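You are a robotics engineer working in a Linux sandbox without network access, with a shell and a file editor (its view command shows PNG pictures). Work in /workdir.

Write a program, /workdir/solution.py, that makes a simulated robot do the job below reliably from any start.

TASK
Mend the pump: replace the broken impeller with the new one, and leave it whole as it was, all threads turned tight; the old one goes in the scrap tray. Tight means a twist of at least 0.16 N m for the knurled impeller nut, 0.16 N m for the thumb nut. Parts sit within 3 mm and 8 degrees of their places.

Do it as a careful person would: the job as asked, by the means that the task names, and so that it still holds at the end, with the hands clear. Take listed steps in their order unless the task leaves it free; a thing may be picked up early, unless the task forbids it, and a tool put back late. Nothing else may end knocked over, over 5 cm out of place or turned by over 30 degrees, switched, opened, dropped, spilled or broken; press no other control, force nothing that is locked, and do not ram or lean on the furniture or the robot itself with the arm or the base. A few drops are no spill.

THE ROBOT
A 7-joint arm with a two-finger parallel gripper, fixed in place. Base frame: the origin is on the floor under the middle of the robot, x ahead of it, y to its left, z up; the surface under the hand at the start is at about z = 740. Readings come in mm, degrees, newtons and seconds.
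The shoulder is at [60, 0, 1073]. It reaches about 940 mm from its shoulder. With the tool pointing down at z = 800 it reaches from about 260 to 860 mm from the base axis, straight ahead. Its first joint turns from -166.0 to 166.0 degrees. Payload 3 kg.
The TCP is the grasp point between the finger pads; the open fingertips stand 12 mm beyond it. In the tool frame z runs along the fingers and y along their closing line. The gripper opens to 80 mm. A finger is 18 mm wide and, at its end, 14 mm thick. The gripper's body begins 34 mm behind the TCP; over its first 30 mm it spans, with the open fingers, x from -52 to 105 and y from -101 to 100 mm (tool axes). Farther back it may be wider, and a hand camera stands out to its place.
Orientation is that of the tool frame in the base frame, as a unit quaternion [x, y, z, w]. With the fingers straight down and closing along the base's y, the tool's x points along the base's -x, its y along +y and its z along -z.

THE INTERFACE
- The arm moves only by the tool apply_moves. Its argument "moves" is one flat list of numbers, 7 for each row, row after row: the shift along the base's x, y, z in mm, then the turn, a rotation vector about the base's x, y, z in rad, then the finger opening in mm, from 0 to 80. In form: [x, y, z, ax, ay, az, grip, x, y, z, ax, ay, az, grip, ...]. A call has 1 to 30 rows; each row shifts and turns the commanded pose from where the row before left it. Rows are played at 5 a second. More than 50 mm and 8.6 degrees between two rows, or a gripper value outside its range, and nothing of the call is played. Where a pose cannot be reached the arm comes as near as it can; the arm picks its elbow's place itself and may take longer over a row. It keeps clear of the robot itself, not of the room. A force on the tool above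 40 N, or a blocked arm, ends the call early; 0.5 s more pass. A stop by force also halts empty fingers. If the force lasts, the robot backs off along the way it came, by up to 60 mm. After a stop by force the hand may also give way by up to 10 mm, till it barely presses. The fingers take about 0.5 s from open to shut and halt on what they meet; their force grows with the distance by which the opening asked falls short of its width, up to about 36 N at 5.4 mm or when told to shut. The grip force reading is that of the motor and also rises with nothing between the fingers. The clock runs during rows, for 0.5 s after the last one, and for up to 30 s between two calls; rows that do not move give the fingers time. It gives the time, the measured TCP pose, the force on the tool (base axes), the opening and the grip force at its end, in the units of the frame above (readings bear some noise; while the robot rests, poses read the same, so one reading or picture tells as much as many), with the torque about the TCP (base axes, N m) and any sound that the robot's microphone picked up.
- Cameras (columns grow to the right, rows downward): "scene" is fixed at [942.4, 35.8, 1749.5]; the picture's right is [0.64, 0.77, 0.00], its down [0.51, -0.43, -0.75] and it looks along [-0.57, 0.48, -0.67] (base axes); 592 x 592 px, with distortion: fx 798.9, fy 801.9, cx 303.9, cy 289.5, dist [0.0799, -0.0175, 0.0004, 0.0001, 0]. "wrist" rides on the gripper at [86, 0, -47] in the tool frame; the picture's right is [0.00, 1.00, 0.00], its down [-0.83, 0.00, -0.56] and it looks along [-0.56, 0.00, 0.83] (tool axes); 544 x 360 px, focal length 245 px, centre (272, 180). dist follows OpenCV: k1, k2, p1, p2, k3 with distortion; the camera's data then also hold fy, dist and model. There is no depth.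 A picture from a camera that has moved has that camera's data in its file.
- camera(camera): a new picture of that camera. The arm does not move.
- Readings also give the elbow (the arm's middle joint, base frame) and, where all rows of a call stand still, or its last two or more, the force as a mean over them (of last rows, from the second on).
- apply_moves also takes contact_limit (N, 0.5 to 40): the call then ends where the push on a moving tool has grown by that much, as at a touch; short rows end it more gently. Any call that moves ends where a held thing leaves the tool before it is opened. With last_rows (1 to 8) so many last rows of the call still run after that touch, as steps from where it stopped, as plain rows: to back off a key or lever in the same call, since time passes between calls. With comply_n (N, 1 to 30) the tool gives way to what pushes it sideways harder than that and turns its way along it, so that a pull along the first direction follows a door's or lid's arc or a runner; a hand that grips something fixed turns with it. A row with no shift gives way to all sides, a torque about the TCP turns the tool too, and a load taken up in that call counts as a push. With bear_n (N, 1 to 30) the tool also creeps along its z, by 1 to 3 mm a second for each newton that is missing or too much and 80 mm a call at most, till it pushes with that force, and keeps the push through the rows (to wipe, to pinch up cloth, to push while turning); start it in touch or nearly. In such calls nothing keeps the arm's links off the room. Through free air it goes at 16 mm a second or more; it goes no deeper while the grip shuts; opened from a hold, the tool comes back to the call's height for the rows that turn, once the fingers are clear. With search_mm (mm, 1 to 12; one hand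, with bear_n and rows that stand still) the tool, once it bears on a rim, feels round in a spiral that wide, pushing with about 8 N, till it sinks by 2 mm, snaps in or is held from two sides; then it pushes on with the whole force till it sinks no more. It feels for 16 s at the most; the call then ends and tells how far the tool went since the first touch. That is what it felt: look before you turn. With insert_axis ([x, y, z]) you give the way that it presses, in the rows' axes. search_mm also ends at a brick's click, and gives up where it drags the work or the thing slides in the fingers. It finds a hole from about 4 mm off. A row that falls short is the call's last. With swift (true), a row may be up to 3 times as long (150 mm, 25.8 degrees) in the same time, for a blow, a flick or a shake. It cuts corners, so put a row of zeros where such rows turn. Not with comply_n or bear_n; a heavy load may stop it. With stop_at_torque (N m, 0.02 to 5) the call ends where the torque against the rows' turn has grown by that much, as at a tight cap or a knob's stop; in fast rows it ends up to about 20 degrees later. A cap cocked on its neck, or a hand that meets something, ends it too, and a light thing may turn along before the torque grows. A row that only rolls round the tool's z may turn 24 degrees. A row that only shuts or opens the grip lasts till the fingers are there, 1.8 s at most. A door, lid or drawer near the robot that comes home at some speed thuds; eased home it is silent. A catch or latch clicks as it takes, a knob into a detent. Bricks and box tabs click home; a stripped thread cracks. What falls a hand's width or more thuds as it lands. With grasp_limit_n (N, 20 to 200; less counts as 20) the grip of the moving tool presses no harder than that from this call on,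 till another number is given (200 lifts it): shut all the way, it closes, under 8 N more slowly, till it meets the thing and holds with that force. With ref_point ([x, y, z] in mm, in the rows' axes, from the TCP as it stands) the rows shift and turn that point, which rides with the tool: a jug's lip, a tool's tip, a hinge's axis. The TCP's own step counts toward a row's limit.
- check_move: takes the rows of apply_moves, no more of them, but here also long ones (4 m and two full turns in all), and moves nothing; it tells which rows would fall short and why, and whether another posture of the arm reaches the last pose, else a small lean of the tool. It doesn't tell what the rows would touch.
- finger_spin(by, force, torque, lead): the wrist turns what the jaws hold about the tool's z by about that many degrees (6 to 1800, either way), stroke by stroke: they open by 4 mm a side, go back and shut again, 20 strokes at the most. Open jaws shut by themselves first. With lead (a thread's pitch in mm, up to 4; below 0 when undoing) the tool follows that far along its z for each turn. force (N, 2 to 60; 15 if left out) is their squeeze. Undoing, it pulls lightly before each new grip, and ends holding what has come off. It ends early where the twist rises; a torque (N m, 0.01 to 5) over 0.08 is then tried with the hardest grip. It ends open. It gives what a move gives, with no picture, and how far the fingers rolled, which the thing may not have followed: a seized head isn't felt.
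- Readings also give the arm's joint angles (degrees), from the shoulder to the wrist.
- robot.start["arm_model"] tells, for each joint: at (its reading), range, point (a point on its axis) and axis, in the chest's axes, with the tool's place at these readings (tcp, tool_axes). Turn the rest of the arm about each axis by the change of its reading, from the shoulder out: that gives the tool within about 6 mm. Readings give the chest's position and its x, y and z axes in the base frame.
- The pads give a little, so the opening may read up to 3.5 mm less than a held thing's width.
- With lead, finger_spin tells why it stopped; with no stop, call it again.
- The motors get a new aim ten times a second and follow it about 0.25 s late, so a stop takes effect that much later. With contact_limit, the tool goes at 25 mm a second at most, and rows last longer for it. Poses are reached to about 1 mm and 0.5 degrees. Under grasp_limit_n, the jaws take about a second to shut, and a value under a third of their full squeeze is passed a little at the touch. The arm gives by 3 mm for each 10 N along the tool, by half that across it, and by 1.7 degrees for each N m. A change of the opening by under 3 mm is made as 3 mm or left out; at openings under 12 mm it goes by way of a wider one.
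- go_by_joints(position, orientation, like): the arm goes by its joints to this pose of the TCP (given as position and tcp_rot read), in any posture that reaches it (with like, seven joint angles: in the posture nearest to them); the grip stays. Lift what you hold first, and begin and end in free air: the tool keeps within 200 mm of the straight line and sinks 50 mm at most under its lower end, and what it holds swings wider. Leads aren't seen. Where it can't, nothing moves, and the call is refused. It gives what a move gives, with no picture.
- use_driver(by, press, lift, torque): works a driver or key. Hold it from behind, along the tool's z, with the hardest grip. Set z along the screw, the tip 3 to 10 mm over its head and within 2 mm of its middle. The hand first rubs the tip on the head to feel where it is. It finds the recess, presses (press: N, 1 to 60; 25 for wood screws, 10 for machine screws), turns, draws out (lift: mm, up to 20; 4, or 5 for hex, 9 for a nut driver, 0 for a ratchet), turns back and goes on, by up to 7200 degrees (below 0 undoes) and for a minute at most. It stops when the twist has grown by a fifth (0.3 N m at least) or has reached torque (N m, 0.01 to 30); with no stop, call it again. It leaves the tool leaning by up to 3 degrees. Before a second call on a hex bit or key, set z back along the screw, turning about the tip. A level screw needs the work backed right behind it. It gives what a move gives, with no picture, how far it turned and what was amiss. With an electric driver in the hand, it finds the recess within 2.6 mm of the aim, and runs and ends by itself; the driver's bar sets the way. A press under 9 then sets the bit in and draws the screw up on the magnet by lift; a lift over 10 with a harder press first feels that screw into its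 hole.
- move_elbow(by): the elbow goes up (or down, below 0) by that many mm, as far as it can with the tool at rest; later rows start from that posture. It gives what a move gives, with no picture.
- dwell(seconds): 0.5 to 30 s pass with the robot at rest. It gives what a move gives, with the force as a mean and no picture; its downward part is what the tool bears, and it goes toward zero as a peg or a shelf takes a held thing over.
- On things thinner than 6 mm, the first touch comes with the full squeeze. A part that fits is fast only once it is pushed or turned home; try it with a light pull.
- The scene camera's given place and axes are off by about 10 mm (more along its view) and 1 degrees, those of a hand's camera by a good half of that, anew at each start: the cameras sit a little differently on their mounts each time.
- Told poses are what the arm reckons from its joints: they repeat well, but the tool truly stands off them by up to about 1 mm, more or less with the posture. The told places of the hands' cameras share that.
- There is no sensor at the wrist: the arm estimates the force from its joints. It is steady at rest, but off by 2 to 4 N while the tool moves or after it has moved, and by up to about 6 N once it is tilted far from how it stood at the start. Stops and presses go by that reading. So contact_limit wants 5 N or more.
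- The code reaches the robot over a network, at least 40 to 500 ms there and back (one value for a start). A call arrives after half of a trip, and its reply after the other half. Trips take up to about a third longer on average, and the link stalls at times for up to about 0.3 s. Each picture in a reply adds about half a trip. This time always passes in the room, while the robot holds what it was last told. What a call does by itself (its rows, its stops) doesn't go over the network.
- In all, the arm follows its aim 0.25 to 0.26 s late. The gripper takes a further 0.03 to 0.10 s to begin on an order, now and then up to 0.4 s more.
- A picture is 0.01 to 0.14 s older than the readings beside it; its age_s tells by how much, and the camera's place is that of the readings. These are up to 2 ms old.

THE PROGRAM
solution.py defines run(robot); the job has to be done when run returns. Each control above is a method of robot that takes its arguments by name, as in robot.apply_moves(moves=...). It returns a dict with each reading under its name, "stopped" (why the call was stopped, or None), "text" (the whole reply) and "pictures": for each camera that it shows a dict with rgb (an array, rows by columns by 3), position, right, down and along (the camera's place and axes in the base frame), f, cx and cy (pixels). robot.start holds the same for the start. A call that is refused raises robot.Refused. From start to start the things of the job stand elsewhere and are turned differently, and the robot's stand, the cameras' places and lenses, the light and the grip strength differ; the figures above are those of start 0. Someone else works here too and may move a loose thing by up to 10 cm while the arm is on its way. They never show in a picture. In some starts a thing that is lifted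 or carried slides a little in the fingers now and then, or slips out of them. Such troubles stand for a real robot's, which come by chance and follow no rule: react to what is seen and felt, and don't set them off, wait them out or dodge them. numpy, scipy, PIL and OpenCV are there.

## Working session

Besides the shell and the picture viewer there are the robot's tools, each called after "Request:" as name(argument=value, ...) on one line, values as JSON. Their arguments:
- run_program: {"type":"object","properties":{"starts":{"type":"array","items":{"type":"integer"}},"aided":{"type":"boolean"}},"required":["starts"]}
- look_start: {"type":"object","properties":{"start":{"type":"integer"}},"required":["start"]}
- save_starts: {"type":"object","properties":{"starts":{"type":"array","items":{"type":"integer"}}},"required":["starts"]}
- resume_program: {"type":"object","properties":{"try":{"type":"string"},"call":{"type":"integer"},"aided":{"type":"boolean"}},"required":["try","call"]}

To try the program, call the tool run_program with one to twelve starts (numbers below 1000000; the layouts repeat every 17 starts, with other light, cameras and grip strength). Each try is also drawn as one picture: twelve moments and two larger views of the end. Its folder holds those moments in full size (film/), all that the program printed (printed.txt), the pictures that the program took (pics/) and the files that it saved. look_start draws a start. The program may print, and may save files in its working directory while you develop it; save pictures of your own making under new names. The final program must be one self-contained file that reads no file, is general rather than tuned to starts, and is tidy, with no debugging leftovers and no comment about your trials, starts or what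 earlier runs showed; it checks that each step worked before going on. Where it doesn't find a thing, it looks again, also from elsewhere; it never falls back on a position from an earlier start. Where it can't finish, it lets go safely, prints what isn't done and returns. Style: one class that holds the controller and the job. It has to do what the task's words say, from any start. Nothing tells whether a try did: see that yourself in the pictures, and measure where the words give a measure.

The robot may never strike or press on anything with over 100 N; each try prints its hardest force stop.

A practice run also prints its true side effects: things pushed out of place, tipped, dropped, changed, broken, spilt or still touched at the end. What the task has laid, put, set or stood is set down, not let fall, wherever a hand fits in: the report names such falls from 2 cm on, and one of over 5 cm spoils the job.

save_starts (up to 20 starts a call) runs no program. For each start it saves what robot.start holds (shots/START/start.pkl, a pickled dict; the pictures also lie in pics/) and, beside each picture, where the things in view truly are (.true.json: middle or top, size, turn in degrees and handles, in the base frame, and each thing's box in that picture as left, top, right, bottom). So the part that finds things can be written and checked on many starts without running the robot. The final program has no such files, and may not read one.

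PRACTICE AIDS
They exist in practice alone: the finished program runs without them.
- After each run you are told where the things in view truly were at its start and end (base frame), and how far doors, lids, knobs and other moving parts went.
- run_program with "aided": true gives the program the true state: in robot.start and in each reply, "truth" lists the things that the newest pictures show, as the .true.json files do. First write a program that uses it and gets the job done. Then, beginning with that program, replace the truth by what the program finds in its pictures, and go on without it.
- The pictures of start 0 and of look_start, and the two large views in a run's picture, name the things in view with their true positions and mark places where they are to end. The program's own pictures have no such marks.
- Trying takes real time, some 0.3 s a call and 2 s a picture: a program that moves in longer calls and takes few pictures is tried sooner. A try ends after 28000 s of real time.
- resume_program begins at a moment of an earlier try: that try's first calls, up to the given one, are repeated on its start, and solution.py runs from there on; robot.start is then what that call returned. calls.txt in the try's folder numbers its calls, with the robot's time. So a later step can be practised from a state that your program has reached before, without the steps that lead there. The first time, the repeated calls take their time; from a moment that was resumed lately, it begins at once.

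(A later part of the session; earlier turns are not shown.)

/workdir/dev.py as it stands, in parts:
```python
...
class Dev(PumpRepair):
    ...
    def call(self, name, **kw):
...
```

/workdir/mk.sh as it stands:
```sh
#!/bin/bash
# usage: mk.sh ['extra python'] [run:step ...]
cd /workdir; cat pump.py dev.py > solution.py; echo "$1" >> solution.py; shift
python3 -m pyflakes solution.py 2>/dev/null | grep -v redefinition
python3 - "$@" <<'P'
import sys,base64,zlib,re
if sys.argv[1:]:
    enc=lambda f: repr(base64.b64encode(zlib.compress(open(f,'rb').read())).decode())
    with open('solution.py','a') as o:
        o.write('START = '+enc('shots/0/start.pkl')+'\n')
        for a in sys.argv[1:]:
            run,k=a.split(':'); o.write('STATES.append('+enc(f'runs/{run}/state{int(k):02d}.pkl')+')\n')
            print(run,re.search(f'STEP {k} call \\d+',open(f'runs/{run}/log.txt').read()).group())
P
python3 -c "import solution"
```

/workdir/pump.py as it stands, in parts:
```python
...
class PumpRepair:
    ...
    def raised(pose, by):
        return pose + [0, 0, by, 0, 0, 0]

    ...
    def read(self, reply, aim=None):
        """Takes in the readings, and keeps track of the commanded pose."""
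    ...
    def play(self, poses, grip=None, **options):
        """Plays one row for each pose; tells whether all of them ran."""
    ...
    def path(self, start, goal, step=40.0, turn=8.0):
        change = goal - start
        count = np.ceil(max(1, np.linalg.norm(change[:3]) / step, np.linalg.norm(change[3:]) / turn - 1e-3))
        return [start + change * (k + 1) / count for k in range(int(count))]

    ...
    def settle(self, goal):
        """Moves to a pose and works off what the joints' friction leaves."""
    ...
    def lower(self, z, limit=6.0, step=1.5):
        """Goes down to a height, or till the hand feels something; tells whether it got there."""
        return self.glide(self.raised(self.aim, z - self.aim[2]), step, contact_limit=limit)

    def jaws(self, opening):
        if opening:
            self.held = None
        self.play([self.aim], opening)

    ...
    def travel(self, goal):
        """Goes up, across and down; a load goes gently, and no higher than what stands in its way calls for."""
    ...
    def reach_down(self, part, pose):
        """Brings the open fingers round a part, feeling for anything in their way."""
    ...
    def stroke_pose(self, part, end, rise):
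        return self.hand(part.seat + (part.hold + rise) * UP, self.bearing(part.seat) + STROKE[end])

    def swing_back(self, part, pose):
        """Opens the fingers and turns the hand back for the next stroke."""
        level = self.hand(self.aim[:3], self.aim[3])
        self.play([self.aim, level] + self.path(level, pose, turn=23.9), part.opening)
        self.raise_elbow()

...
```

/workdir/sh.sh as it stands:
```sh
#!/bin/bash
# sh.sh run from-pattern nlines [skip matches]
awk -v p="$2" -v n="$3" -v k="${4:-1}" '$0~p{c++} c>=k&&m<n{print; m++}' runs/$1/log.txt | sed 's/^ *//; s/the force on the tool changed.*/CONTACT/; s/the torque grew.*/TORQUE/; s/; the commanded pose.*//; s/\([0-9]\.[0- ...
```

```bash
cd /workdir && for s in 9 16; do grep -n -B5 -A1 "above 40\|force stop\|over 40\|exceed" runs/032_start$s/log.txt | cut -c1-260 | sed 's/  */ /g'; echo; done; grep -B4 "TROUBLE" runs/032_start1/log.txt | cut -c1-220| sed 's/  */ /g'; grep -h "stopped" runs/032_start{9,16}/log.txt | sed 's/.*stopped/stopped/; s/[0-9]\+/N/g' | cut -c1-70 | sort | uniq -c
```

```text
 #463 865.70 1r [-0.1, 0.0, -0.1] a0 g36 -> (46.20 587.80 851.00) F (0.70 1.50 1.80) Tz -0.23 w 36.00 gf 0.00 j3 24.20 
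 #464 873.00 finger_spin {'by': 120, 'force': 60, 'torque': 0.25} -> (45.50 587.70 850.90) F (0.30 0.80 1.30) Tz -0.06 w 38.10 gf 0.10 j3 13.80 fingers rolled: 120.0 | strokes: 2
 #465 875.30 8r [0.4, 0.2, -0.3] a120 g36 -> (46.50 588.30 851.00) F (-1.50 0.40 -0.40) Tz -0.16 w 35.10 gf 0.10 j3 36.30 
 #466 876.50 move_elbow {'by': 60} -> (45.70 588.10 850.10) F (-1.10 1.10 0.10) Tz -0.06 w 35.10 gf 0.00 j3 27.00 
TROUBLE Refused('row 2 steps farther than a row can; nothing moved')
     41 stopped in row N: the force on the tool changed by as much as was aske
      3 stopped in row N: the force on the tool passed its limit at N N (the r
      1 stopped in row N: the held thing left the tool; the commanded pose is 
     17 stopped in row N: the torque grew by the amount asked; the commanded p
      4 stopped: the twist at the wrist rose to the torque asked for
```

```bash
cd /workdir && for s in 9 16; do grep -B6 -A2 "passed its limit" runs/032_start$s/log.txt | sed 's/  */ /g; s/stops so far: ., the hardest at .. N//; s/\([0-9]\.[0-9]\)0\b/\1/g; s/ gf [0-9.]* j3 [-0-9.]*//' | cut -c1-210; echo; done; grep -h "torque grew\|finger_spin" runs/032_start{1,6,9,10}/log.txt | grep finger_spin | sed 's/.*fingers rolled/rolled/' | cut -c1-40 | tr '\n' ';'
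```

```text
 >settle [417.4, 341.2, 851.3, 151.7, 0.0, 0.0]
 #520 959.9 1r [-0.1, 0.1, -0.8] a0 g36 -> (417.0 341.1 851.8) F (0.7 0.1 -1.9) Tz -0.09 w 35.8 
 #521 960.7 1r [0.3, 0.1, -0.3] a0 g36 -> (417.8 341.0 850.9) F (0.8 0.2 -2.4) Tz -0.23 w 35.8 
 #522 961.5 1r [-0.3, 0.2, 0.3] a-0 g36 -> (417.5 341.1 850.9) F (0.5 0.2 -2.4) Tz -0.23 w 35.8 
 #523 968.7 finger_spin {'by': 120, 'force': 60, 'torque': 0.25} -> (417.1 341.9 851.2) F (1.7 -1.2 -2.6) Tz -0.1 w 37.8 fingers rolled: 120.0 | strokes: 2
 #524 970.9 8r [0.3, -0.7, 0.1] a120 g36 -> (417.0 341.4 851.5) F (4.1 -0.6 -2.3) Tz -0.09 w 34.9 
 #525 971.7 9r [0.0, 0.0, 0.3] a-192 g0 {'stop_at_torque': 0.2} -> (417.5 342.5 851.5) F (4.1 -0.1 -2.4) Tz -0.13 w 23.9  | stopped in row 1: the force on the tool passed its limit at 40 N (the readings are fro
 #526 973.1 3r [-0.1, -1.3, 0.1] a-0 g36 -> (416.8 341.3 851.6) F (3.6 -1.1 -2.2) Tz -0.19 w 36.0 
 >torque_down thumb nut 2

 #246 491.3 3r [0.0, 0.0, 12.0] a0 g0 -> (150.5 615.2 852.4) F (-1.0 0.0 -3.3) Tz -0.15 w 22.1 
 >park
 >set_down [300.0, 590.0, 740.3]
 #247 495.4 17r [149.8, -25.2, -48.5] a-32 g0 -> (299.9 590.3 803.8) F (-3.9 0.8 1.8) Tz 0.11 w 22.1 
 #248 LOOK 39 [299.9, 590.3, 803.8, 157.9, 0.0, 0.1]
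 grip impeller nut state [-0.0, -0.0, 14.2, 0.0, -190.0] slide 0.0 first ([-0.4, 0.0, 13.8, 1.1, -190.0] 0.83) fits (([-0.8, 0.1, 14.0, 1.4, -190.0] 0.81)) truth [300.0, 590.0, 789.0] yaw 115.0 tilt 0 err [-0.1
 #249 496.9 1r [0.0, 0.0, -35.0] a0 g0 -> (300.7 589.7 780.1) F (-3.4 0.9 -1.5) Tz 0.24 w 22.1  | stopped in row 1: the force on the tool passed its limit at 40 N (the readings are from after the stop); the com
TROUBLE RuntimeError('the hand was held up on its way')
scene truth [["new impeller", [161.0, 476.0, 753.0], 0], ["suction plate", [325.0, 496.0, 749.0], 0], ["knurled impeller nut", [300.0, 590.0, 774.0], 0], ["thumb nut", [10.0, 485.0, 747.0], 0], ["thumb nut", [4
--
 >sink new impeller [150.2, 615.3, 813.1, 89.9, 0.0, 0.0]
 #306 595.2 11r [0.0, 0.0, -13.1] a0 g0 {'contact_limit': 5.5} -> (150.4 615.8 844.5) F (-2.9 2.4 0.1) Tz 0.39 w 22.4 
 #307 597.2 10r [0.0, 0.0, -19.1] a0 g0 {'contact_limit': 8} -> (150.2 615.3 833.9) F (-2.2 0.6 -3.2) Tz 0.19 w 22.4  | stopped in row 7: the force on the tool changed by as much as was asked; the commanded pos
 >press_home new impeller [150.2, 615.1, 812.9, 89.9, 0.0, 0.0]
 #308 599.9 10r [0.0, 0.0, -20.0] a0 g0 -> (150.2 616.2 826.7) F (-1.7 -10.1 21.6) Tz 0.13 w 22.4 
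 #309 601.4 4r [0.0, 0.0, -7.2] a0 g0 -> (150.2 616.4 824.4) F (-3.5 -10.9 32.4) Tz 0.2 w 22.4 
 #310 602.7 2r [0.0, 0.0, -2.3] a0 g0 -> (150.3 616.3 824.1) F (-3.5 -2.7 0.6) Tz 0.17 w 22.4  | stopped in row 2: the force on the tool passed its limit at 42 N (the readings are from after the stop); the comm
 #311 603.6 1r [0.0, 0.0, 0.0] a0 g0 -> (150.3 616.3 824.1) F (-3.7 -3.8 1.8) Tz 0.17 w 22.4 
 #312 606.1 9r [-0.1, -1.0, 33.0] a-0 g0 -> (150.0 616.5 857.0) F (-2.7 2.4 -3.8) Tz 0.12 w 22.4 

rolled: 120.0 | strokes: 2;rolled: 83.0 | strokes: 2 | stopped: the;rolled: 120.0 | strokes: 2;rolled: 120.0 | strokes: 2;rolled: 70.0 | strokes: 3 | stopped: the;rolled: 120.0 | strokes: 2;rolled: 120.0 | strokes: 2;rolled: 120.0 | strokes: 2;rolled: 11.0 | strokes: 2 | stopped: the;rolled: 120.0 | strokes: 2;rolled: 42.0 | strokes: 2 | stopped: the;rolled: 1.0 | strokes: 2 | stopped: the ;rolled: 2.0 | strokes: 2 | stopped: the ;rolled: 120.0 | strokes: 2;rolled: 120.0 | strokes: 2;rolled: 31.0 | strokes: 2 | stopped: the;rolled: 120.0 | strokes: 2;rolled: 120.0 | strokes: 2;rolled: 2.0 | strokes: 2 | stopped: the ;rolled: 120.0 | strokes: 2;rolled: 12.0 | strokes: 2 | stopped: the;rolled: 11.0 | strokes: 2 | stopped: the;rolled: 120.0 | strokes: 2;rolled: 120.0 | strokes: 2;rolled: 1.0 | strokes: 2 | stopped: the ;rolled: 120.0 | strokes: 2;rolled: 2.0 | strokes: 2 | stopped: the ;rolled: 120.0 | strokes: 2;rolled: 120.0 | strokes: 2;rolled: 11.0 | strokes: 2 | stopped: the;rolled: 120.0 | strokes: 2;rolled: 1.0 | strokes: 2 | stopped: the ;rolled: 120.0 | strokes: 2;rolled: 120.0 | strokes: 2;rolled: 0.0 | strokes: 2 | stopped: the ;rolled: 120.0 | strokes: 2;rolled: 120.0 | strokes: 2;rolled: 59.0 | strokes: 2 | stopped: the;
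```

View /workdir/runs/032_start10/film.png

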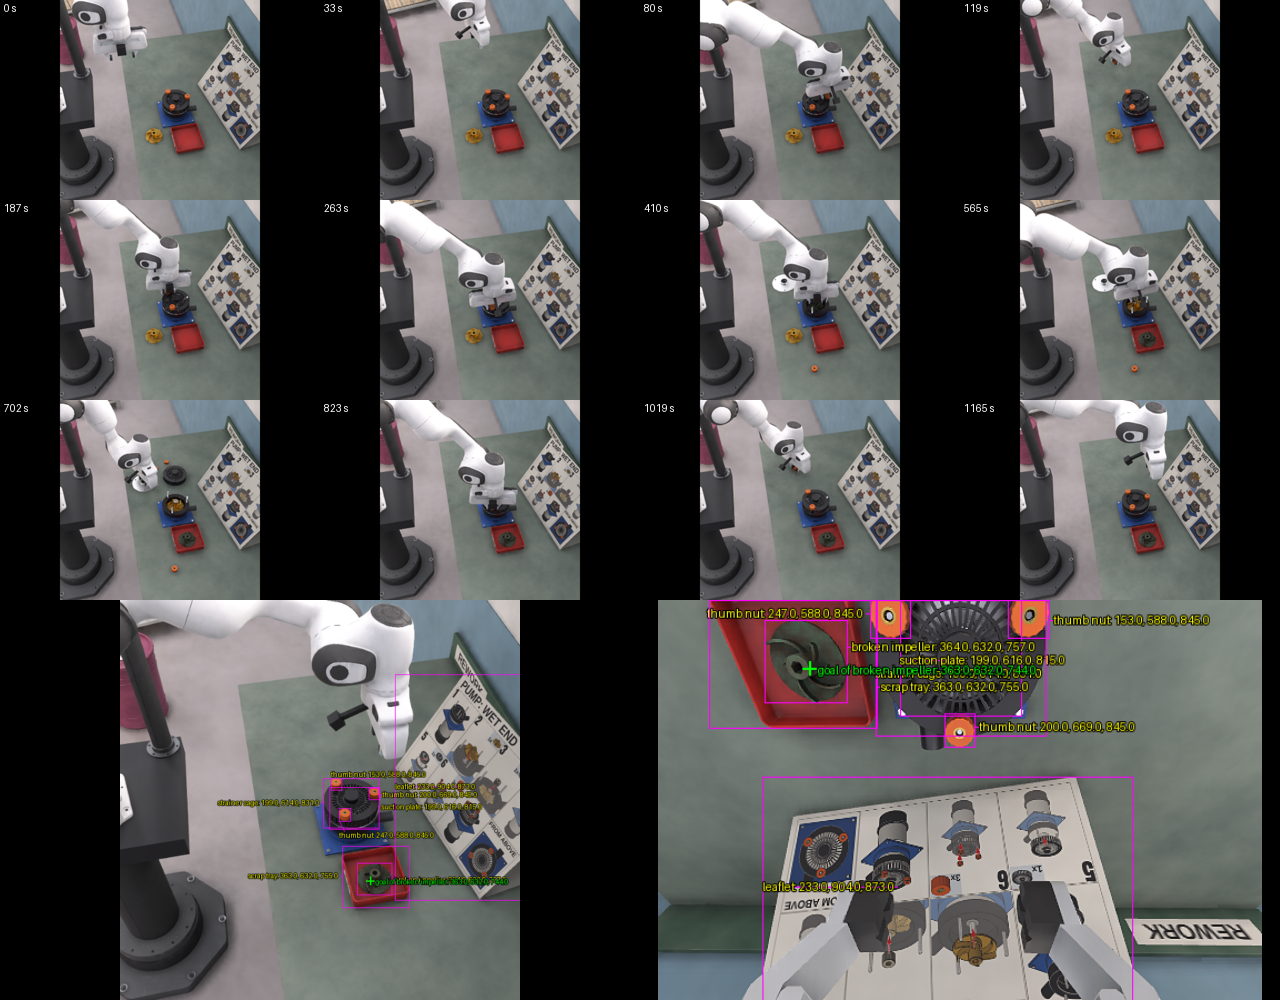

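```bash
cd /workdir && for s in 10 9; do ./sh.sh 032_start$s '>tighten thumb nut 1' 80 | grep -v "settle\|^#[0-9]* [0-9.]* 1r .*g36\|elbow\|a1[0-9][0-9] g36" | cut -c1-175 | sed "s/{'stop_at_torque': 0.2}//; s/{'by.*25}//" | head -32; echo; done; grep -h "seat thumb" runs/032_start{9,10}/log.txt | cut -c1-150 | tail -9;  grep -A1 "TROUBLE.*held up" runs/032_start16/log.txt | tail -1 | cut -c1-600
```

```text
>tighten thumb nut 1
#567 1044.3 9r [-0.0, -0.2, -0.1] a-192 g0  -> (198.8 668.7 854.4) F (-1.5 -2.3 -1.1) Tz 0.31 w 24.0 stopped in row 9: TORQUE
#569 1049.8 9r [-0.1, -0.0, -0.6] a-192 g0  -> (199.0 668.8 854.5) F (-2.2 -1.4 0.0) Tz -0.05 w 24.1 
#571 1054.1 9r [-0.0, 0.0, -0.4] a-192 g0  -> (200.1 669.1 854.7) F (-1.9 -1.0 -0.2) Tz 0.16 w 23.8 stopped in row 2: TORQUE
#572 1055.5 3r [-0.2, -0.6, -0.2] a2 g36  -> (199.3 668.2 855.1) F (-1.3 -1.7 -1.0) Tz -0.08 w 35.8 
#573 1056.8 9r [0.2, 0.1, -0.7] a-192 g0  -> (199.4 668.8 855.0) F (-0.2 -0.3 0.8) Tz -0.1 w 23.6 stopped in row 3: TORQUE
#574 1058.3 3r [0.5, -0.3, -1.1] a3 g36  -> (199.7 668.9 854.0) F (-1.3 -1.1 0.0) Tz 0.17 w 35.6 
#575 1060.9 9r [0.0, -0.1, -0.6] a-192 g0  -> (199.1 668.9 853.0) F (-3.5 -0.3 -1.3) Tz -0.02 w 23.9 
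#577 1066.4 9r [0.0, -0.1, -0.4] a-192 g0  -> (199.0 668.7 852.0) F (-3.1 0.2 -0.9) Tz 0.09 w 23.9 
#579 1072.4 9r [0.1, -0.1, -0.7] a-192 g0  -> (199.4 668.7 852.2) F (-2.4 -0.5 -0.3) Tz 0.14 w 24.2 
#581 1078.0 9r [0.1, -0.0, -0.6] a-192 g0  -> (199.2 668.9 851.3) F (-2.7 -0.9 0.9) Tz 0.01 w 23.9 
#583 1084.8 9r [0.1, -0.1, -0.4] a-192 g0  -> (199.1 668.6 850.7) F (-5.4 -1.7 -0.4) Tz -0.04 w 23.6 
#585 1089.2 9r [-0.1, -0.0, -0.3] a-192 g0  -> (200.3 668.9 850.7) F (-4.1 -0.2 -0.4) Tz 0.19 w 24.1 stopped in row 2: TORQUE
#586 1090.6 3r [-0.4, -0.4, 0.0] a0 g36  -> (200.1 667.9 850.9) F (-2.2 -1.7 -0.2) Tz -0.01 w 36.1 
>torque_down thumb nut 1
#592 1102.9 finger_spin  -> (198.9 667.2 850.3) F (-1.1 -1.2 1.6) Tz 0.01 w 38.0 fingers rolled: 120.0 | strokes: 2
#595 1109.4 9r [-1.1, 0.0, 0.1] a-192 g0  -> (199.2 668.6 849.5) F (-1.1 -2.1 -0.8) Tz 0.2 w 23.8 
#597 1113.9 9r [0.4, -0.1, -0.2] a-192 g0  -> (199.2 668.8 850.2) F (-1.2 -2.2 0.0) Tz 0.16 w 23.9 stopped in row 4: TORQUE
#598 1115.5 4r [0.7, -0.3, -0.2] a29 g36  -> (199.9 668.6 849.9) F (-0.8 -0.2 1.1) Tz -0.08 w 35.9 
>torque_down thumb nut 1
#600 1124.7 finger_spin  -> (199.4 668.1 850.2) F (-0.1 -0.7 -1.5) Tz -0.2 w 38.0 fingers rolled: 120.0 | strokes: 2
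#603 1130.7 9r [-0.2, 0.1, -0.0] a-192 g0  -> (199.3 668.8 849.5) F (-0.9 1.1 0.5) Tz -0.05 w 24.2 
#605 1135.0 9r [0.1, -0.2, 0.0] a-192 g0  -> (199.7 669.1 849.9) F (-2.3 -0.1 -0.4) Tz 0.16 w 23.9 stopped in row 3: TORQUE
#606 1136.3 3r [0.2, -0.6, 0.1] a4 g36  -> (199.7 669.0 849.9) F (-1.9 -0.9 -0.4) Tz 0.02 w 35.9 
>torque_down thumb nut 1
#610 1155.3 finger_spin  -> (199.8 668.5 850.1) F (-2.2 -1.2 -0.6) Tz 0.02 w 37.2 fingers rolled: 59.0 | strokes: 2 | stopped: the
#612 1158.3 7r [0.0, 0.0, -0.0] a-24 g0  -> (199.6 668.3 850.1) F (-1.0 -2.3 0.0) Tz 0.05 w 24.2 
#614 1160.8 5r [0.1, 0.1, 74.9] a-30 g36  -> (199.3 668.6 924.7) F (-0.2 -1.8 -2.1) Tz 0.04 w 36.2 
#615 LOOK 73 [199.3, 668.6, 924.7, 90.2, 0.2, -0.1]
seat thumb nut 1 True ([-0.2, 0.1, -0.1] 0.96) d [-0.2, 0.1, 0.4] truth [200.0, 669.0, 838.0] yaw -147.0 tilt 0 err [-0.3, -0.4, -1.1]
STEP 15 call 615 time 1160.8 None 
#616 1162.6 dwell {'seconds': 1.0} -> (199.7 668.6 924.7) F (-0.5 -1.4 -2.0) Tz -0.11 w 36.2 

>tighten thumb nut 1
#608 1097.9 9r [0.1, -0.0, -0.5] a-192 g0  -> (508.5 366.4 857.0) F (2.1 -3.4 -1.7) Tz -0.15 w 23.9 stops so far: 1, the hardest at 40 N
#611 1104.4 9r [0.4, -0.1, -0.1] a-192 g0  -> (508.4 366.2 856.1) F (4.9 -0.8 -1.0) Tz -0.16 w 24.2 stops so far: 1, the hardest at 40 N
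#613 1111.6 9r [0.1, -0.2, -0.5] a-192 g0  -> (508.5 365.9 855.9) F (4.8 -3.8 -2.7) Tz -0.14 w 23.8 stops so far: 1, the hardest at 40 N
#615 1116.6 9r [0.1, -0.1, -0.3] a-192 g0  -> (507.3 367.0 855.2) F (0.1 -0.5 -1.6) Tz -0.15 w 23.7 stops so far: 1, the hardest at 40 N | stopped 
#616 1118.0 3r [0.3, -0.1, 0.1] a12 g36  -> (507.4 366.9 855.3) F (0.6 0.8 -1.2) Tz -0.12 w 35.7 stops so far: 1, the hardest at 40 N
#617 1120.5 9r [0.1, 0.0, -0.5] a-192 g0  -> (508.4 366.1 854.9) F (3.5 -0.3 -1.6) Tz -0.17 w 24.1 stops so far: 1, the hardest at 40 N
#619 1126.5 9r [-0.0, -0.0, -0.6] a-192 g0  -> (508.0 366.5 854.6) F (2.1 0.1 -2.1) Tz -0.1 w 24.1 stops so far: 1, the hardest at 40 N
#621 1133.3 9r [-0.2, -0.0, -0.5] a-192 g0  -> (508.4 366.3 853.4) F (4.6 -0.3 -1.7) Tz -0.08 w 23.8 stops so far: 1, the hardest at 40 N
#623 1140.1 9r [-0.2, 0.2, -0.3] a-192 g0  -> (507.9 366.6 852.6) F (0.6 -0.4 -1.3) Tz -0.01 w 23.9 stops so far: 1, the hardest at 40 N
#625 1145.7 9r [-0.2, 0.2, -0.4] a-192 g0  -> (507.9 367.2 853.1) F (1.8 -1.4 -1.6) Tz -0.11 w 24.2 stops so far: 1, the hardest at 40 N | stopped 
#626 1147.5 5r [-0.3, -0.3, -0.5] a70 g36  -> (507.5 367.5 852.6) F (0.6 -2.4 -1.8) Tz -0.04 w 36.3 stops so far: 1, the hardest at 40 N
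>torque_down thumb nut 1
#628 1155.5 finger_spin  -> (508.3 366.7 851.1) F (2.4 -1.2 -1.2) Tz -0.17 w 37.9 stops so far: 1, the hardest at 40 N | fingers r
#630 1160.2 9r [0.1, 0.3, 0.9] a-192 g0  -> (508.5 366.3 850.7) F (5.3 0.4 -1.9) Tz -0.11 w 23.9 stops so far: 1, the hardest at 40 N
#632 1166.0 9r [0.1, 0.2, -0.5] a-192 g0  -> (508.1 366.6 851.6) F (1.5 0.1 1.1) Tz -0.11 w 23.9 stops so far: 1, the hardest at 40 N
#634 1172.0 9r [0.2, 0.0, -0.1] a-192 g0  -> (508.1 366.2 850.7) F (4.6 -1.1 -2.6) Tz -0.09 w 23.9 stops so far: 1, the hardest at 40 N
#636 1176.7 9r [-0.0, 0.1, 0.1] a-192 g0  -> (507.8 366.2 850.7) F (1.8 -0.7 -2.2) Tz -0.24 w 24.1 stops so far: 1, the hardest at 40 N | stopped i
#637 1178.5 5r [-0.2, 0.7, 0.6] a51 g36  -> (507.3 367.1 851.2) F (1.0 0.4 -2.9) Tz -0.16 w 36.0 stops so far: 1, the hardest at 40 N
>torque_down thumb nut 1
#639 1191.1 finger_spin  -> (507.4 367.0 851.1) F (2.0 0.3 -1.1) Tz -0.08 w 37.9 stops so far: 1, the hardest at 40 N | fingers ro
#641 1194.1 7r [0.0, -0.0, 0.1] a-24 g0  -> (507.8 366.8 851.1) F (0.8 1.2 -1.6) Tz 0.21 w 23.9 stops so far: 1, the hardest at 40 N
#643 1197.7 10r [-0.1, 0.1, 75.1] a-68 g36  -> (507.3 366.8 926.7) F (0.8 -0.5 -0.4) Tz -0.1 w 36.0 stops so far: 1, the hardest at 40 N
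#644 LOOK 81 [507.3, 366.8, 926.7, 51.2, 0.0, -0.0]
seat thumb nut 1 True ([0.4, -0.3, 0.0] 0.96) d [0.4, -0.3, 0.0] truth [508.0, 367.0, 838.0] yaw -28.0 tilt 0 err [-0.1, -0.4, -0.1]
STEP 15 call 644 time 1197.7 None 
#645 1199.5 dwell {'seconds': 1.0} -> (507.6 366.7 926.7) F (0.7 -0.5 -0.7) Tz -0.09 w 36.0 stops so far: 1, the hardest at 40 N
#646 1200.5 1r [0.0, 0.0, 0.0] a0 g46  -> (507.6 366.7 926.7) F (0.7 -0.5 -0.6) Tz -0.09 w 46.1 stops so far: 1, the hardest at 40 N
#647 1201.6 3r [0.0, 0.0, 93.1] a0 g46  -> (507.2 367.1 1020.1) F (1.6 0.7 -1.9) Tz -0.07 w 46.1 stops so far: 1, the hardest at 40 N
STEP 16 call 647 time 1201.6 None 

  seat thumb nut 3 True ([0.1, 0.0, 0.2] 0.95) d [0.1, 0.0, 0.7] truth [484.0, 277.0, 838.0] yaw 98.0 tilt 0 err [-0.4, -0.8, 0.6]
  seat thumb nut 2 True ([-0.3, 0.3, -0.1] 0.96) d [-0.3, 0.3, 1.9] truth [418.0, 343.0, 838.0] yaw 101.0 tilt 0 err [-0.9, -1.5, 1.7]
  seat thumb nut 1 True ([0.4, -0.3, 0.0] 0.96) d [0.4, -0.3, 0.0] truth [508.0, 367.0, 838.0] yaw -28.0 tilt 0 err [-0.1, -0.4, -0.1]
  seat thumb nut 1 True ([0.8, 0.0, 0.0] 0.96) d [0.8, 0.0, 0.0] truth [200.0, 669.0, 838.0] yaw 0.0 tilt 0 err [-0.1, -0.5, -1.5]
  seat thumb nut 2 True ([-0.5, 0.6, 0.0] 0.96) d [-0.5, 0.6, 0.0] truth [153.0, 588.0, 838.0] yaw 0.0 tilt 0 err [-0.3, -0.4, -1.5]
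  seat thumb nut 3 True ([-0.2, -0.1, 0.0] 0.96) d [-0.2, -0.1, 0.0] truth [247.0, 588.0, 838.0] yaw 0.0 tilt 0 err [-0.6, -0.1, -1.5]
  seat thumb nut 3 True ([0.1, -0.0, -0.2] 0.96) d [0.1, -0.0, -0.2] truth [247.0, 588.0, 838.0] yaw 137.0 tilt 0 err [-0.5, -0.1, -1.7]
  seat thumb nut 2 True ([0.1, 0.0, 0.1] 0.92) d [0.1, 0.0, -0.4] truth [153.0, 588.0, 838.0] yaw 139.0 tilt 0 err [-0.3, -0.4, -1.9]
  seat thumb nut 1 True ([-0.2, 0.1, -0.1] 0.96) d [-0.2, 0.1, 0.4] truth [200.0, 669.0, 838.0] yaw -147.0 tilt 0 err [-0.3, -0.4, -1.1]
scene truth [["new impeller", [161.0, 476.0, 753.0], 0], ["suction plate", [325.0, 496.0, 749.0], 0], ["knurled impeller nut", [300.0, 590.0, 774.0], 0], ["thumb nut", [10.0, 485.0, 747.0], 0], ["thumb nut", [440.0, 536.0, 747.0], 0], ["scrap", null, null], ["scrap tray", [389.0, 662.0, 755.0], 0], ["leaflet", [64.0, 836.0, 873.0], 0]]
```

```bash
cd /workdir && python3 lv.py 3 0.9 032_start16:36,39,40
```

```text
(no output)
```

View /workdir/v/a.png

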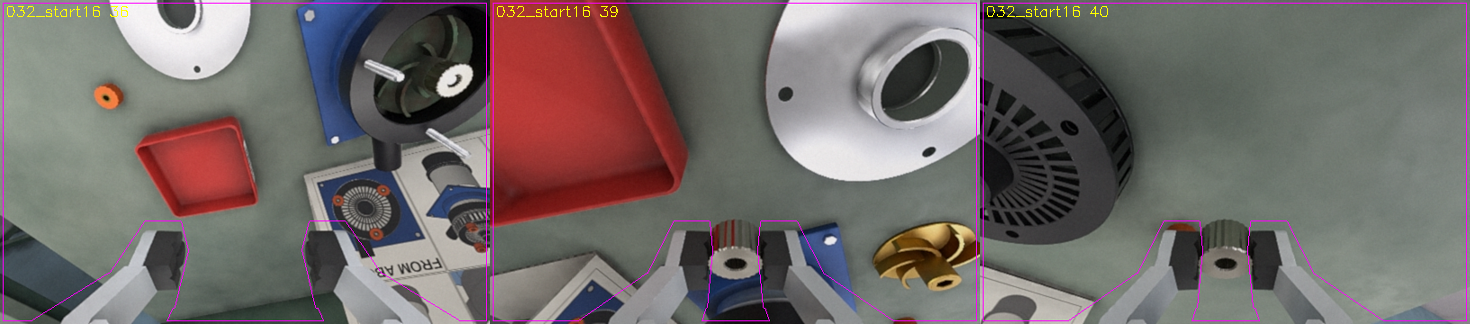

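```bash
cd /workdir && cat > x1.py <<'E'
def main(d):
    part = d.nuts[0]; d.grip = part.opening
    def ty(tag):
        d.call('camera', camera='scene'); a = [t for t in d.truth if 'thumb' in t['name']]
        d.call('camera', camera='wrist'); a += [t for t in d.truth if 'thumb' in t['name']]
        print(tag, d.reply['time_s'], sorted({(t['centre'][0], t['yaw']) for t in a}), 'Tz', d.reply['ft_torque'][2], 'w', d.width)
    ty('start')
    d.travel(d.raised(d.stroke_pose(part, 1, 0), 40)); d.reach_down(part, d.stroke_pose(part, 1, 0))
    for tq in (0.16, 0.16, 0.25, 0.25):
        d.settle(d.stroke_pose(part, 1, 0))
        r = d.robot.finger_spin(by=120, force=60, torque=tq); d.read(r); d.grip = part.opening; ty('spin %s %s %s' % (tq, r['fingers rolled'], bool(r['stopped'])))
        d.swing_back(part, d.stroke_pose(part, 1, 0))
    for k in range(2):
        d.play([d.aim] + d.path(d.aim, d.stroke_pose(part, 0, 0), turn=23), 0); ty('stroke shut')
        d.jaws(part.opening); ty('open')
        d.swing_back(part, d.stroke_pose(part, 1, 0)); ty('back')
    for k in range(3):
        d.read(d.robot.dwell(seconds=30)); ty('dwell')
    d.play([d.aim], 0)
    for k in range(8):
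        d.play([d.aim - [0, 0, 0, 5, 0, 0]]); ty('slow')
    d.jaws(part.opening); ty('open')
    d.read(d.robot.dwell(seconds=30)); ty('dwell')
E
./mk.sh "$(cat x1.py)" 032_start10:15
```

```text
032_start10 STEP 15 call 615
```

Request:
resume_program(try="032_start10", call=615, aided=true)

```text
start 10: the program ran to its end; ended at 1380 s after 89 calls; force stops 0; side effects: none; picture: runs/033_start10/film.png
truly, at the start (base frame, mm): new impeller middle [313.0, 490.0, 753.0], turned 179.0 degrees; suction plate middle [200.0, 615.0, 815.0], turned 0.0 degrees; strainer cage middle [200.0, 615.0, 831.0], turned 0.0 degrees; thumb nut middle [200.0, 669.0, 845.0], turned 0.0 degrees; thumb nut middle [153.0, 588.0, 845.0], turned 0.0 degrees; thumb nut middle [247.0, 588.0, 845.0], turned 0.0 degrees; scrap top [363.0, 632.0, 744.0], turned 0.0 degrees
truly, at the end (base frame, mm): suction plate middle [199.0, 616.0, 815.0], turned 0.0 degrees; strainer cage middle [199.0, 614.0, 831.0], turned 0.0 degrees; knurled impeller nut middle [200.0, 615.0, 821.0], turned 141.0 degrees; thumb nut middle [200.0, 669.0, 845.0], turned 133.0 degrees; thumb nut middle [153.0, 588.0, 845.0], turned 143.0 degrees; thumb nut middle [247.0, 588.0, 845.0], turned 144.0 degrees; broken impeller middle [364.0, 632.0, 757.0], turned 79.0 degrees; scrap top [363.0, 632.0, 744.0], turned 0.0 degrees; scrap tray middle [363.0, 632.0, 755.0], turned 0.0 degrees; leaflet middle [233.0, 904.0, 873.0], turned 10.0 degrees
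start 1162.1 [(153.0, 141.0), (200.0, -147.0), (247.0, 143.0)] Tz -0.11 w 36.2
spin 0.16 47.0 True 1187.5 [(153.0, 142.0), (200.0, 154.0), (247.0, 144.0)] Tz 0.19 w 37.8
spin 0.16 1.0 True 1202.0 [(153.0, 142.0), (200.0, 152.0), (247.0, 144.0)] Tz 0.0 w 38.0
spin 0.25 1.0 True 1215.8 [(153.0, 142.0), (200.0, 149.0), (247.0, 144.0)] Tz 0.13 w 38.0
spin 0.25 2.0 True 1230.1 [(153.0, 143.0), (200.0, 150.0), (247.0, 144.0)] Tz -0.02 w 38.0
stroke shut 1234.3 [(153.0, 143.0), (200.0, 136.0), (247.0, 144.0)] Tz 0.0 w 24.2
open 1235.6 [(153.0, 143.0), (200.0, 136.0), (247.0, 144.0)] Tz -0.01 w 36.1
back 1238.6 [(153.0, 143.0), (200.0, 136.0), (247.0, 144.0)] Tz -0.13 w 36.1
stroke shut 1241.7 [(153.0, 143.0), (200.0, 134.0), (247.0, 144.0)] Tz 0.43 w 24.2
open 1242.9 [(153.0, 143.0), (200.0, 134.0), (247.0, 144.0)] Tz 0.06 w 36.1
back 1246.0 [(153.0, 143.0), (200.0, 134.0), (247.0, 144.0)] Tz 0.15 w 36.1
dwell 1276.8 [(153.0, 143.0), (200.0, 134.0), (247.0, 144.0)] Tz 0.06 w 36.1
dwell 1307.6 [(153.0, 143.0), (200.0, 134.0), (247.0, 144.0)] Tz 0.05 w 36.1
dwell 1338.5 [(153.0, 143.0), (200.0, 134.0), (247.0, 144.0)] Tz 0.03 w 36.1
slow 1340.7 [(153.0, 143.0), (200.0, 134.0), (247.0, 144.0)] Tz 0.57 w 24.2
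slow 1341.8 [(153.0, 143.0), (200.0, 134.0), (247.0, 144.0)] Tz 0.16 w 24.2
slow 1342.8 [(153.0, 143.0), (200.0, 134.0), (247.0, 144.0)] Tz 0.11 w 24.1
slow 1343.8 [(153.0, 143.0), (200.0, 134.0), (247.0, 144.0)] Tz 0.34 w 24.0
slow 1344.9 [(153.0, 143.0), (200.0, 134.0), (247.0, 144.0)] Tz 0.4 w 23.6
slow 1345.9 [(153.0, 143.0), (200.0, 133.0), (247.0, 144.0)] Tz 0.26 w 23.9
slow 1347.0 [(153.0, 143.0), (200.0, 133.0), (247.0, 144.0)] Tz 0.25 w 23.6
slow 1348.0 [(153.0, 143.0), (200.0, 133.0), (247.0, 144.0)] Tz 0.15 w 23.9
open 1349.1 [(153.0, 143.0), (200.0, 133.0), (247.0, 144.0)] Tz -0.29 w 35.9
dwell 1379.9 [(153.0, 143.0), (200.0, 133.0), (247.0, 144.0)] Tz -0.28 w 35.9
t 1379.9 pics 73 calls 704
```

```bash
cd /workdir && cat > x1.py <<'E'
def main(d):
    d.grip = 0
    for k in range(3):
        ok = d.lower(762, 7, 2); print(ok, d.pose, d.force, d.reply['joint angles'])
    d.robot.camera(camera='scene'); cv2.imwrite('s.png', np.asarray(d.pic['rgb'], np.uint8)[..., ::-1])
    d.robot.camera(camera='wrist'); cv2.imwrite('w.png', np.asarray(d.pic['rgb'], np.uint8)[..., ::-1])
E
./mk.sh "$(cat x1.py)" 032_start16:6; grep -h "seat impeller" runs/032_start{10,9}/log.txt | cut -c1-150; grep -h -A2 ">sink new" runs/03{0,2}_start*/log.txt | grep "limit': 8" | sed 's/.*-> //' | cut -c1-24 | tr '\n' ' '
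```

```text
032_start16 STEP 6 call 206
  seat impeller nut True ([-0.4, 0.4, 0.0] 0.92) d [-0.4, 0.4, 0.0] truth [200.0, 615.0, 814.0] yaw 0.0 tilt 0 err [-0.8, -0.1, -1.5]
  seat impeller nut True ([0.0, -0.0, -0.5] 0.77) d [0.0, -0.0, -0.5] truth [200.0, 615.0, 814.0] yaw 141.0 tilt 0 err [-0.8, -0.2, -2.0]
  seat impeller nut True ([0.6, -0.3, -0.0] 0.87) d [0.6, -0.3, -0.0] truth [470.0, 329.0, 814.0] yaw -45.0 tilt 0 err [-0.0, -0.9, -0.2]
  seat impeller nut True ([-0.2, 0.2, -0.2] 0.68) d [-0.2, 0.2, -0.2] truth [470.0, 329.0, 814.0] yaw 109.0 tilt 0 err [-0.2, -0.8, -0.4]
(-0.80 614.90 828.00) F  (200.00 715.60 830.10) F (50.10 714.80 830.70) F  (50.10 714.80 832.70) F  (200.00 715.00 831.60) F (199.80 714.70 833.80) F (199.80 715.40 832.80) F (199.80 716.20 830.50) F (149.60 664.60 830.40) F (50.20 615.60 829.80) F  (150.60 714.10 829.80) F (49.70 615.80 830.10) F  (470.30 328.80 829.50) F (-0.90 614.80 828.50) F  (199.50 614.80 829.90) F (199.10 665.90 828.00) F (150.20 615.30 833.90) F (150.30 615.10 831.10) F (50.20 616.00 829.80) F  (470.10 328.90 830.50) F 
```

Request:
resume_program(try="032_start16", call=248, aided=true)

```text
start 16: the program ran to its end; ended at 504 s after 6 calls; force stops 0; side effects: rw nut is still touched; picture: runs/034_start16/film.png
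truly, at the start (base frame, mm): new impeller middle [161.0, 476.0, 753.0], turned 87.0 degrees; suction plate middle [150.0, 615.0, 815.0], turned 0.0 degrees; strainer cage middle [150.0, 615.0, 831.0], turned 0.0 degrees; thumb nut middle [150.0, 669.0, 845.0], turned 0.0 degrees; thumb nut middle [103.0, 588.0, 845.0], turned 0.0 degrees; thumb nut middle [197.0, 588.0, 845.0], turned 0.0 degrees; scrap top [389.0, 662.0, 744.0], turned -99.0 degrees; leaflet middle [64.0, 836.0, 873.0], turned -4.0 degrees
truly, at the end (base frame, mm): new impeller middle [161.0, 476.0, 753.0], turned 87.0 degrees; suction plate middle [325.0, 496.0, 749.0], turned -13.0 degrees; strainer cage middle [-50.0, 590.0, 761.0], turned 26.0 degrees; knurled impeller nut middle [301.0, 590.0, 755.0], turned 115.0 degrees; thumb nut middle [-169.0, 609.0, 747.0], turned 79.0 degrees; thumb nut middle [440.0, 536.0, 747.0], turned 32.0 degrees; scrap top [390.0, 662.0, 744.0], turned -98.0 degrees; scrap tray middle [390.0, 662.0, 755.0], turned -98.0 degrees; leaflet middle [64.0, 836.0, 873.0], turned -4.0 degrees
True [ 3.00900000e+02  5.90000000e+02  7.60500000e+02  1.57852258e+02
 -9.04828039e-02  1.34520062e-01] [-2.3  2.5 -0.2] [35.1, 50.7, 34.5, 102.5, -42.2, 40.5, -64.6]
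True [3.00800000e+02 5.90000000e+02 7.62000000e+02 1.57852258e+02
 2.20186364e-02 1.12501471e-01] [-2.   2.  -1.6] [35.1, 50.6, 34.5, 102.6, -42.2, 40.5, -64.7]
True [ 3.00700000e+02  5.90000000e+02  7.61800000e+02  1.57852258e+02
 -9.04828039e-02  1.34520062e-01] [-2.2  2.1 -1.7] [35.1, 50.6, 34.5, 102.6, -42.2, 40.5, -64.6]
t 503.6 pics 35 calls 212
```

```bash
cd /workdir && ./sh.sh 032_start6 '>pick new' 60 | grep -v "settle\|1r \[-\?0\.[0-9], -\?0\.[0-9], -\?0" | cut -c1-200 | sed -n '1,34p'
```

```text
>pick new impeller
#299 624.5 26r [-176.1, 63.0, -7.0] a181 g36  -> (118.8 720.3 841.7) F (0.0 0.4 -2.5) Tz 0.04 w 36.4 
#300 LOOK 47 [118.8, 720.3, 841.7, 265.5, -0.2, -0.1]
search new impeller view47 R 10 ([123.6, 760.5, 740.7] 18.82 0.8) truth [124.0, 760.0, 739.5] yaw 17.0 tilt 0 err [-0.4, 0.5, 1.2] t 0.08
>reach_down new impeller [123.6, 760.5, 766.3, 265.2, 0.0, 0.0]
#301 626.3 1r [4.2, 39.2, 0.0] a-0 g36  -> (123.1 759.0 841.4) F (0.5 -0.8 -1.5) Tz -0.09 w 36.4 
#302 627.5 2r [0.2, 0.4, -55.7] a-0 g36  -> (123.4 760.3 785.3) F (-0.4 0.6 0.2) Tz 0.09 w 36.4 
#303 629.1 4r [0.0, 0.0, -18.3] a0 g36 cl8} -> (122.9 760.3 767.4) F (-0.2 0.3 -0.7) Tz 0.02 w 36.4 
#304 630.1 1r [0.3, 0.1, -1.0] a-0 g36  -> (123.2 760.0 766.3) F (-0.9 0.4 -0.9) Tz -0.02 w 36.4 
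#308 LOOK 48 [123.7, 760.5, 766.5, 265.5, 0.2, -0.3]
grip new impeller state [-0.1, -0.0, 25.8, 0.0, -246.7] slide 0.0 first ([-0.1, 0.0, 25.7, 1.3, -246.9] 0.86) fits (([-0.1, 0.0, 25.7, 1.3, -246.9] 0.86))  truth [124.0, 
>slip_on new impeller
#309 640.9 30r [-73.9, -145.3, 124.1] a-198 g0  -> (48.0 616.3 890.7) F (-1.2 0.8 -2.4) Tz 0.14 w 22.4 
#310 641.9 1r [0.5, -0.3, -25.0] a-0 g0  -> (49.5 615.6 865.2) F (-0.4 -0.2 -2.7) Tz -0.03 w 22.4 
#311 LOOK 49 [49.5, 615.6, 865.2, 66.6, 0.3, -0.2]
grip new impeller state [-0.1, -0.0, 25.8, 0.0, -246.7] slide 0.0 first ([-0.1, 0.0, 25.7, 1.3, -246.9] 0.86) fits (([-0.0, 0.1, 25.7, 1.3, -247.2] 0.83))  truth [49.0, 6
>park
>set_down [435.0, 535.0, 740.8]
#312 649.4 30r [345.4, -72.2, -49.9] a3 g0  -> (394.8 542.9 815.5) F (-1.3 -1.1 -3.8) Tz 0.01 w 22.4 
#313 650.8 3r [39.9, -8.3, 0.0] a0 g0  -> (434.4 534.4 815.5) F (-2.3 -1.7 -2.3) Tz 0.09 w 22.4 
#314 LOOK 50 [434.4, 534.4, 815.5, 69.9, 0.3, 0.0]
grip new impeller state [-0.1, -0.0, 25.8, 0.0, -246.7] slide 0.0 first ([-0.1, 0.0, 25.7, 1.3, -246.9] 0.86) fits (([-0.1, 0.1, 25.7, 1.4, -247.2] 0.86))  truth [434.0, 
#315 652.3 1r [0.2, 0.1, -35.0] a0 g0  -> (434.8 534.9 781.1) F (-0.3 -0.2 -3.0) Tz 0.02 w 22.4 
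#316 655.4 12r [0.0, 0.0, -22.2] a0 g0 cl6} -> (434.7 534.9 766.4) F (-0.3 0.3 0.8) Tz 0.14 w 22.4 stopped in row 11: CONTACT
#318 658.0 3r [0.0, 0.0, 75.0] a0 g36  -> (434.9 534.3 841.3) F (0.5 1.8 -0.6) Tz 0.12 w 35.4 
#319 659.0 1r [13.7, 37.2, 0.1] a0 g36  -> (448.4 571.4 841.0) F (0.3 0.4 -0.8) Tz 0.13 w 35.4 
#320 LOOK 51 [448.4, 571.4, 841.0, 69.9, -0.3, 0.2]
search new impeller view51 R 25 ([434.8, 535.1, 740.7] -177.47 0.8) truth [435.0, 535.0, 739.5] yaw -179.0 tilt 0 err [-0.2, 0.1, 1.2] t 0.08
TROUBLE RuntimeError('the new impeller needs a new grip')
scene truth [["new impeller", [435.0, 535.0, 753.0], 0], ["suction plate", [-125.0, 489.0, 749.0], 0], ["strainer cage", [-150.0, 645.0, 761.0], 0], ["thumb nut", [195.0,
#322 661.9 dwell {'seconds': 1.0} -> (448.6 571.7 841.2) F (0.0 0.5 -1.4) Tz 0.12 w 35.4 
#324 664.3 2r [0.0, 0.0, 39.6] a0 g45  -> (448.0 571.6 881.1) F (-0.8 0.9 -1.2) Tz 0.1 w 45.6 
>put_on new impeller
>pick new impeller
```

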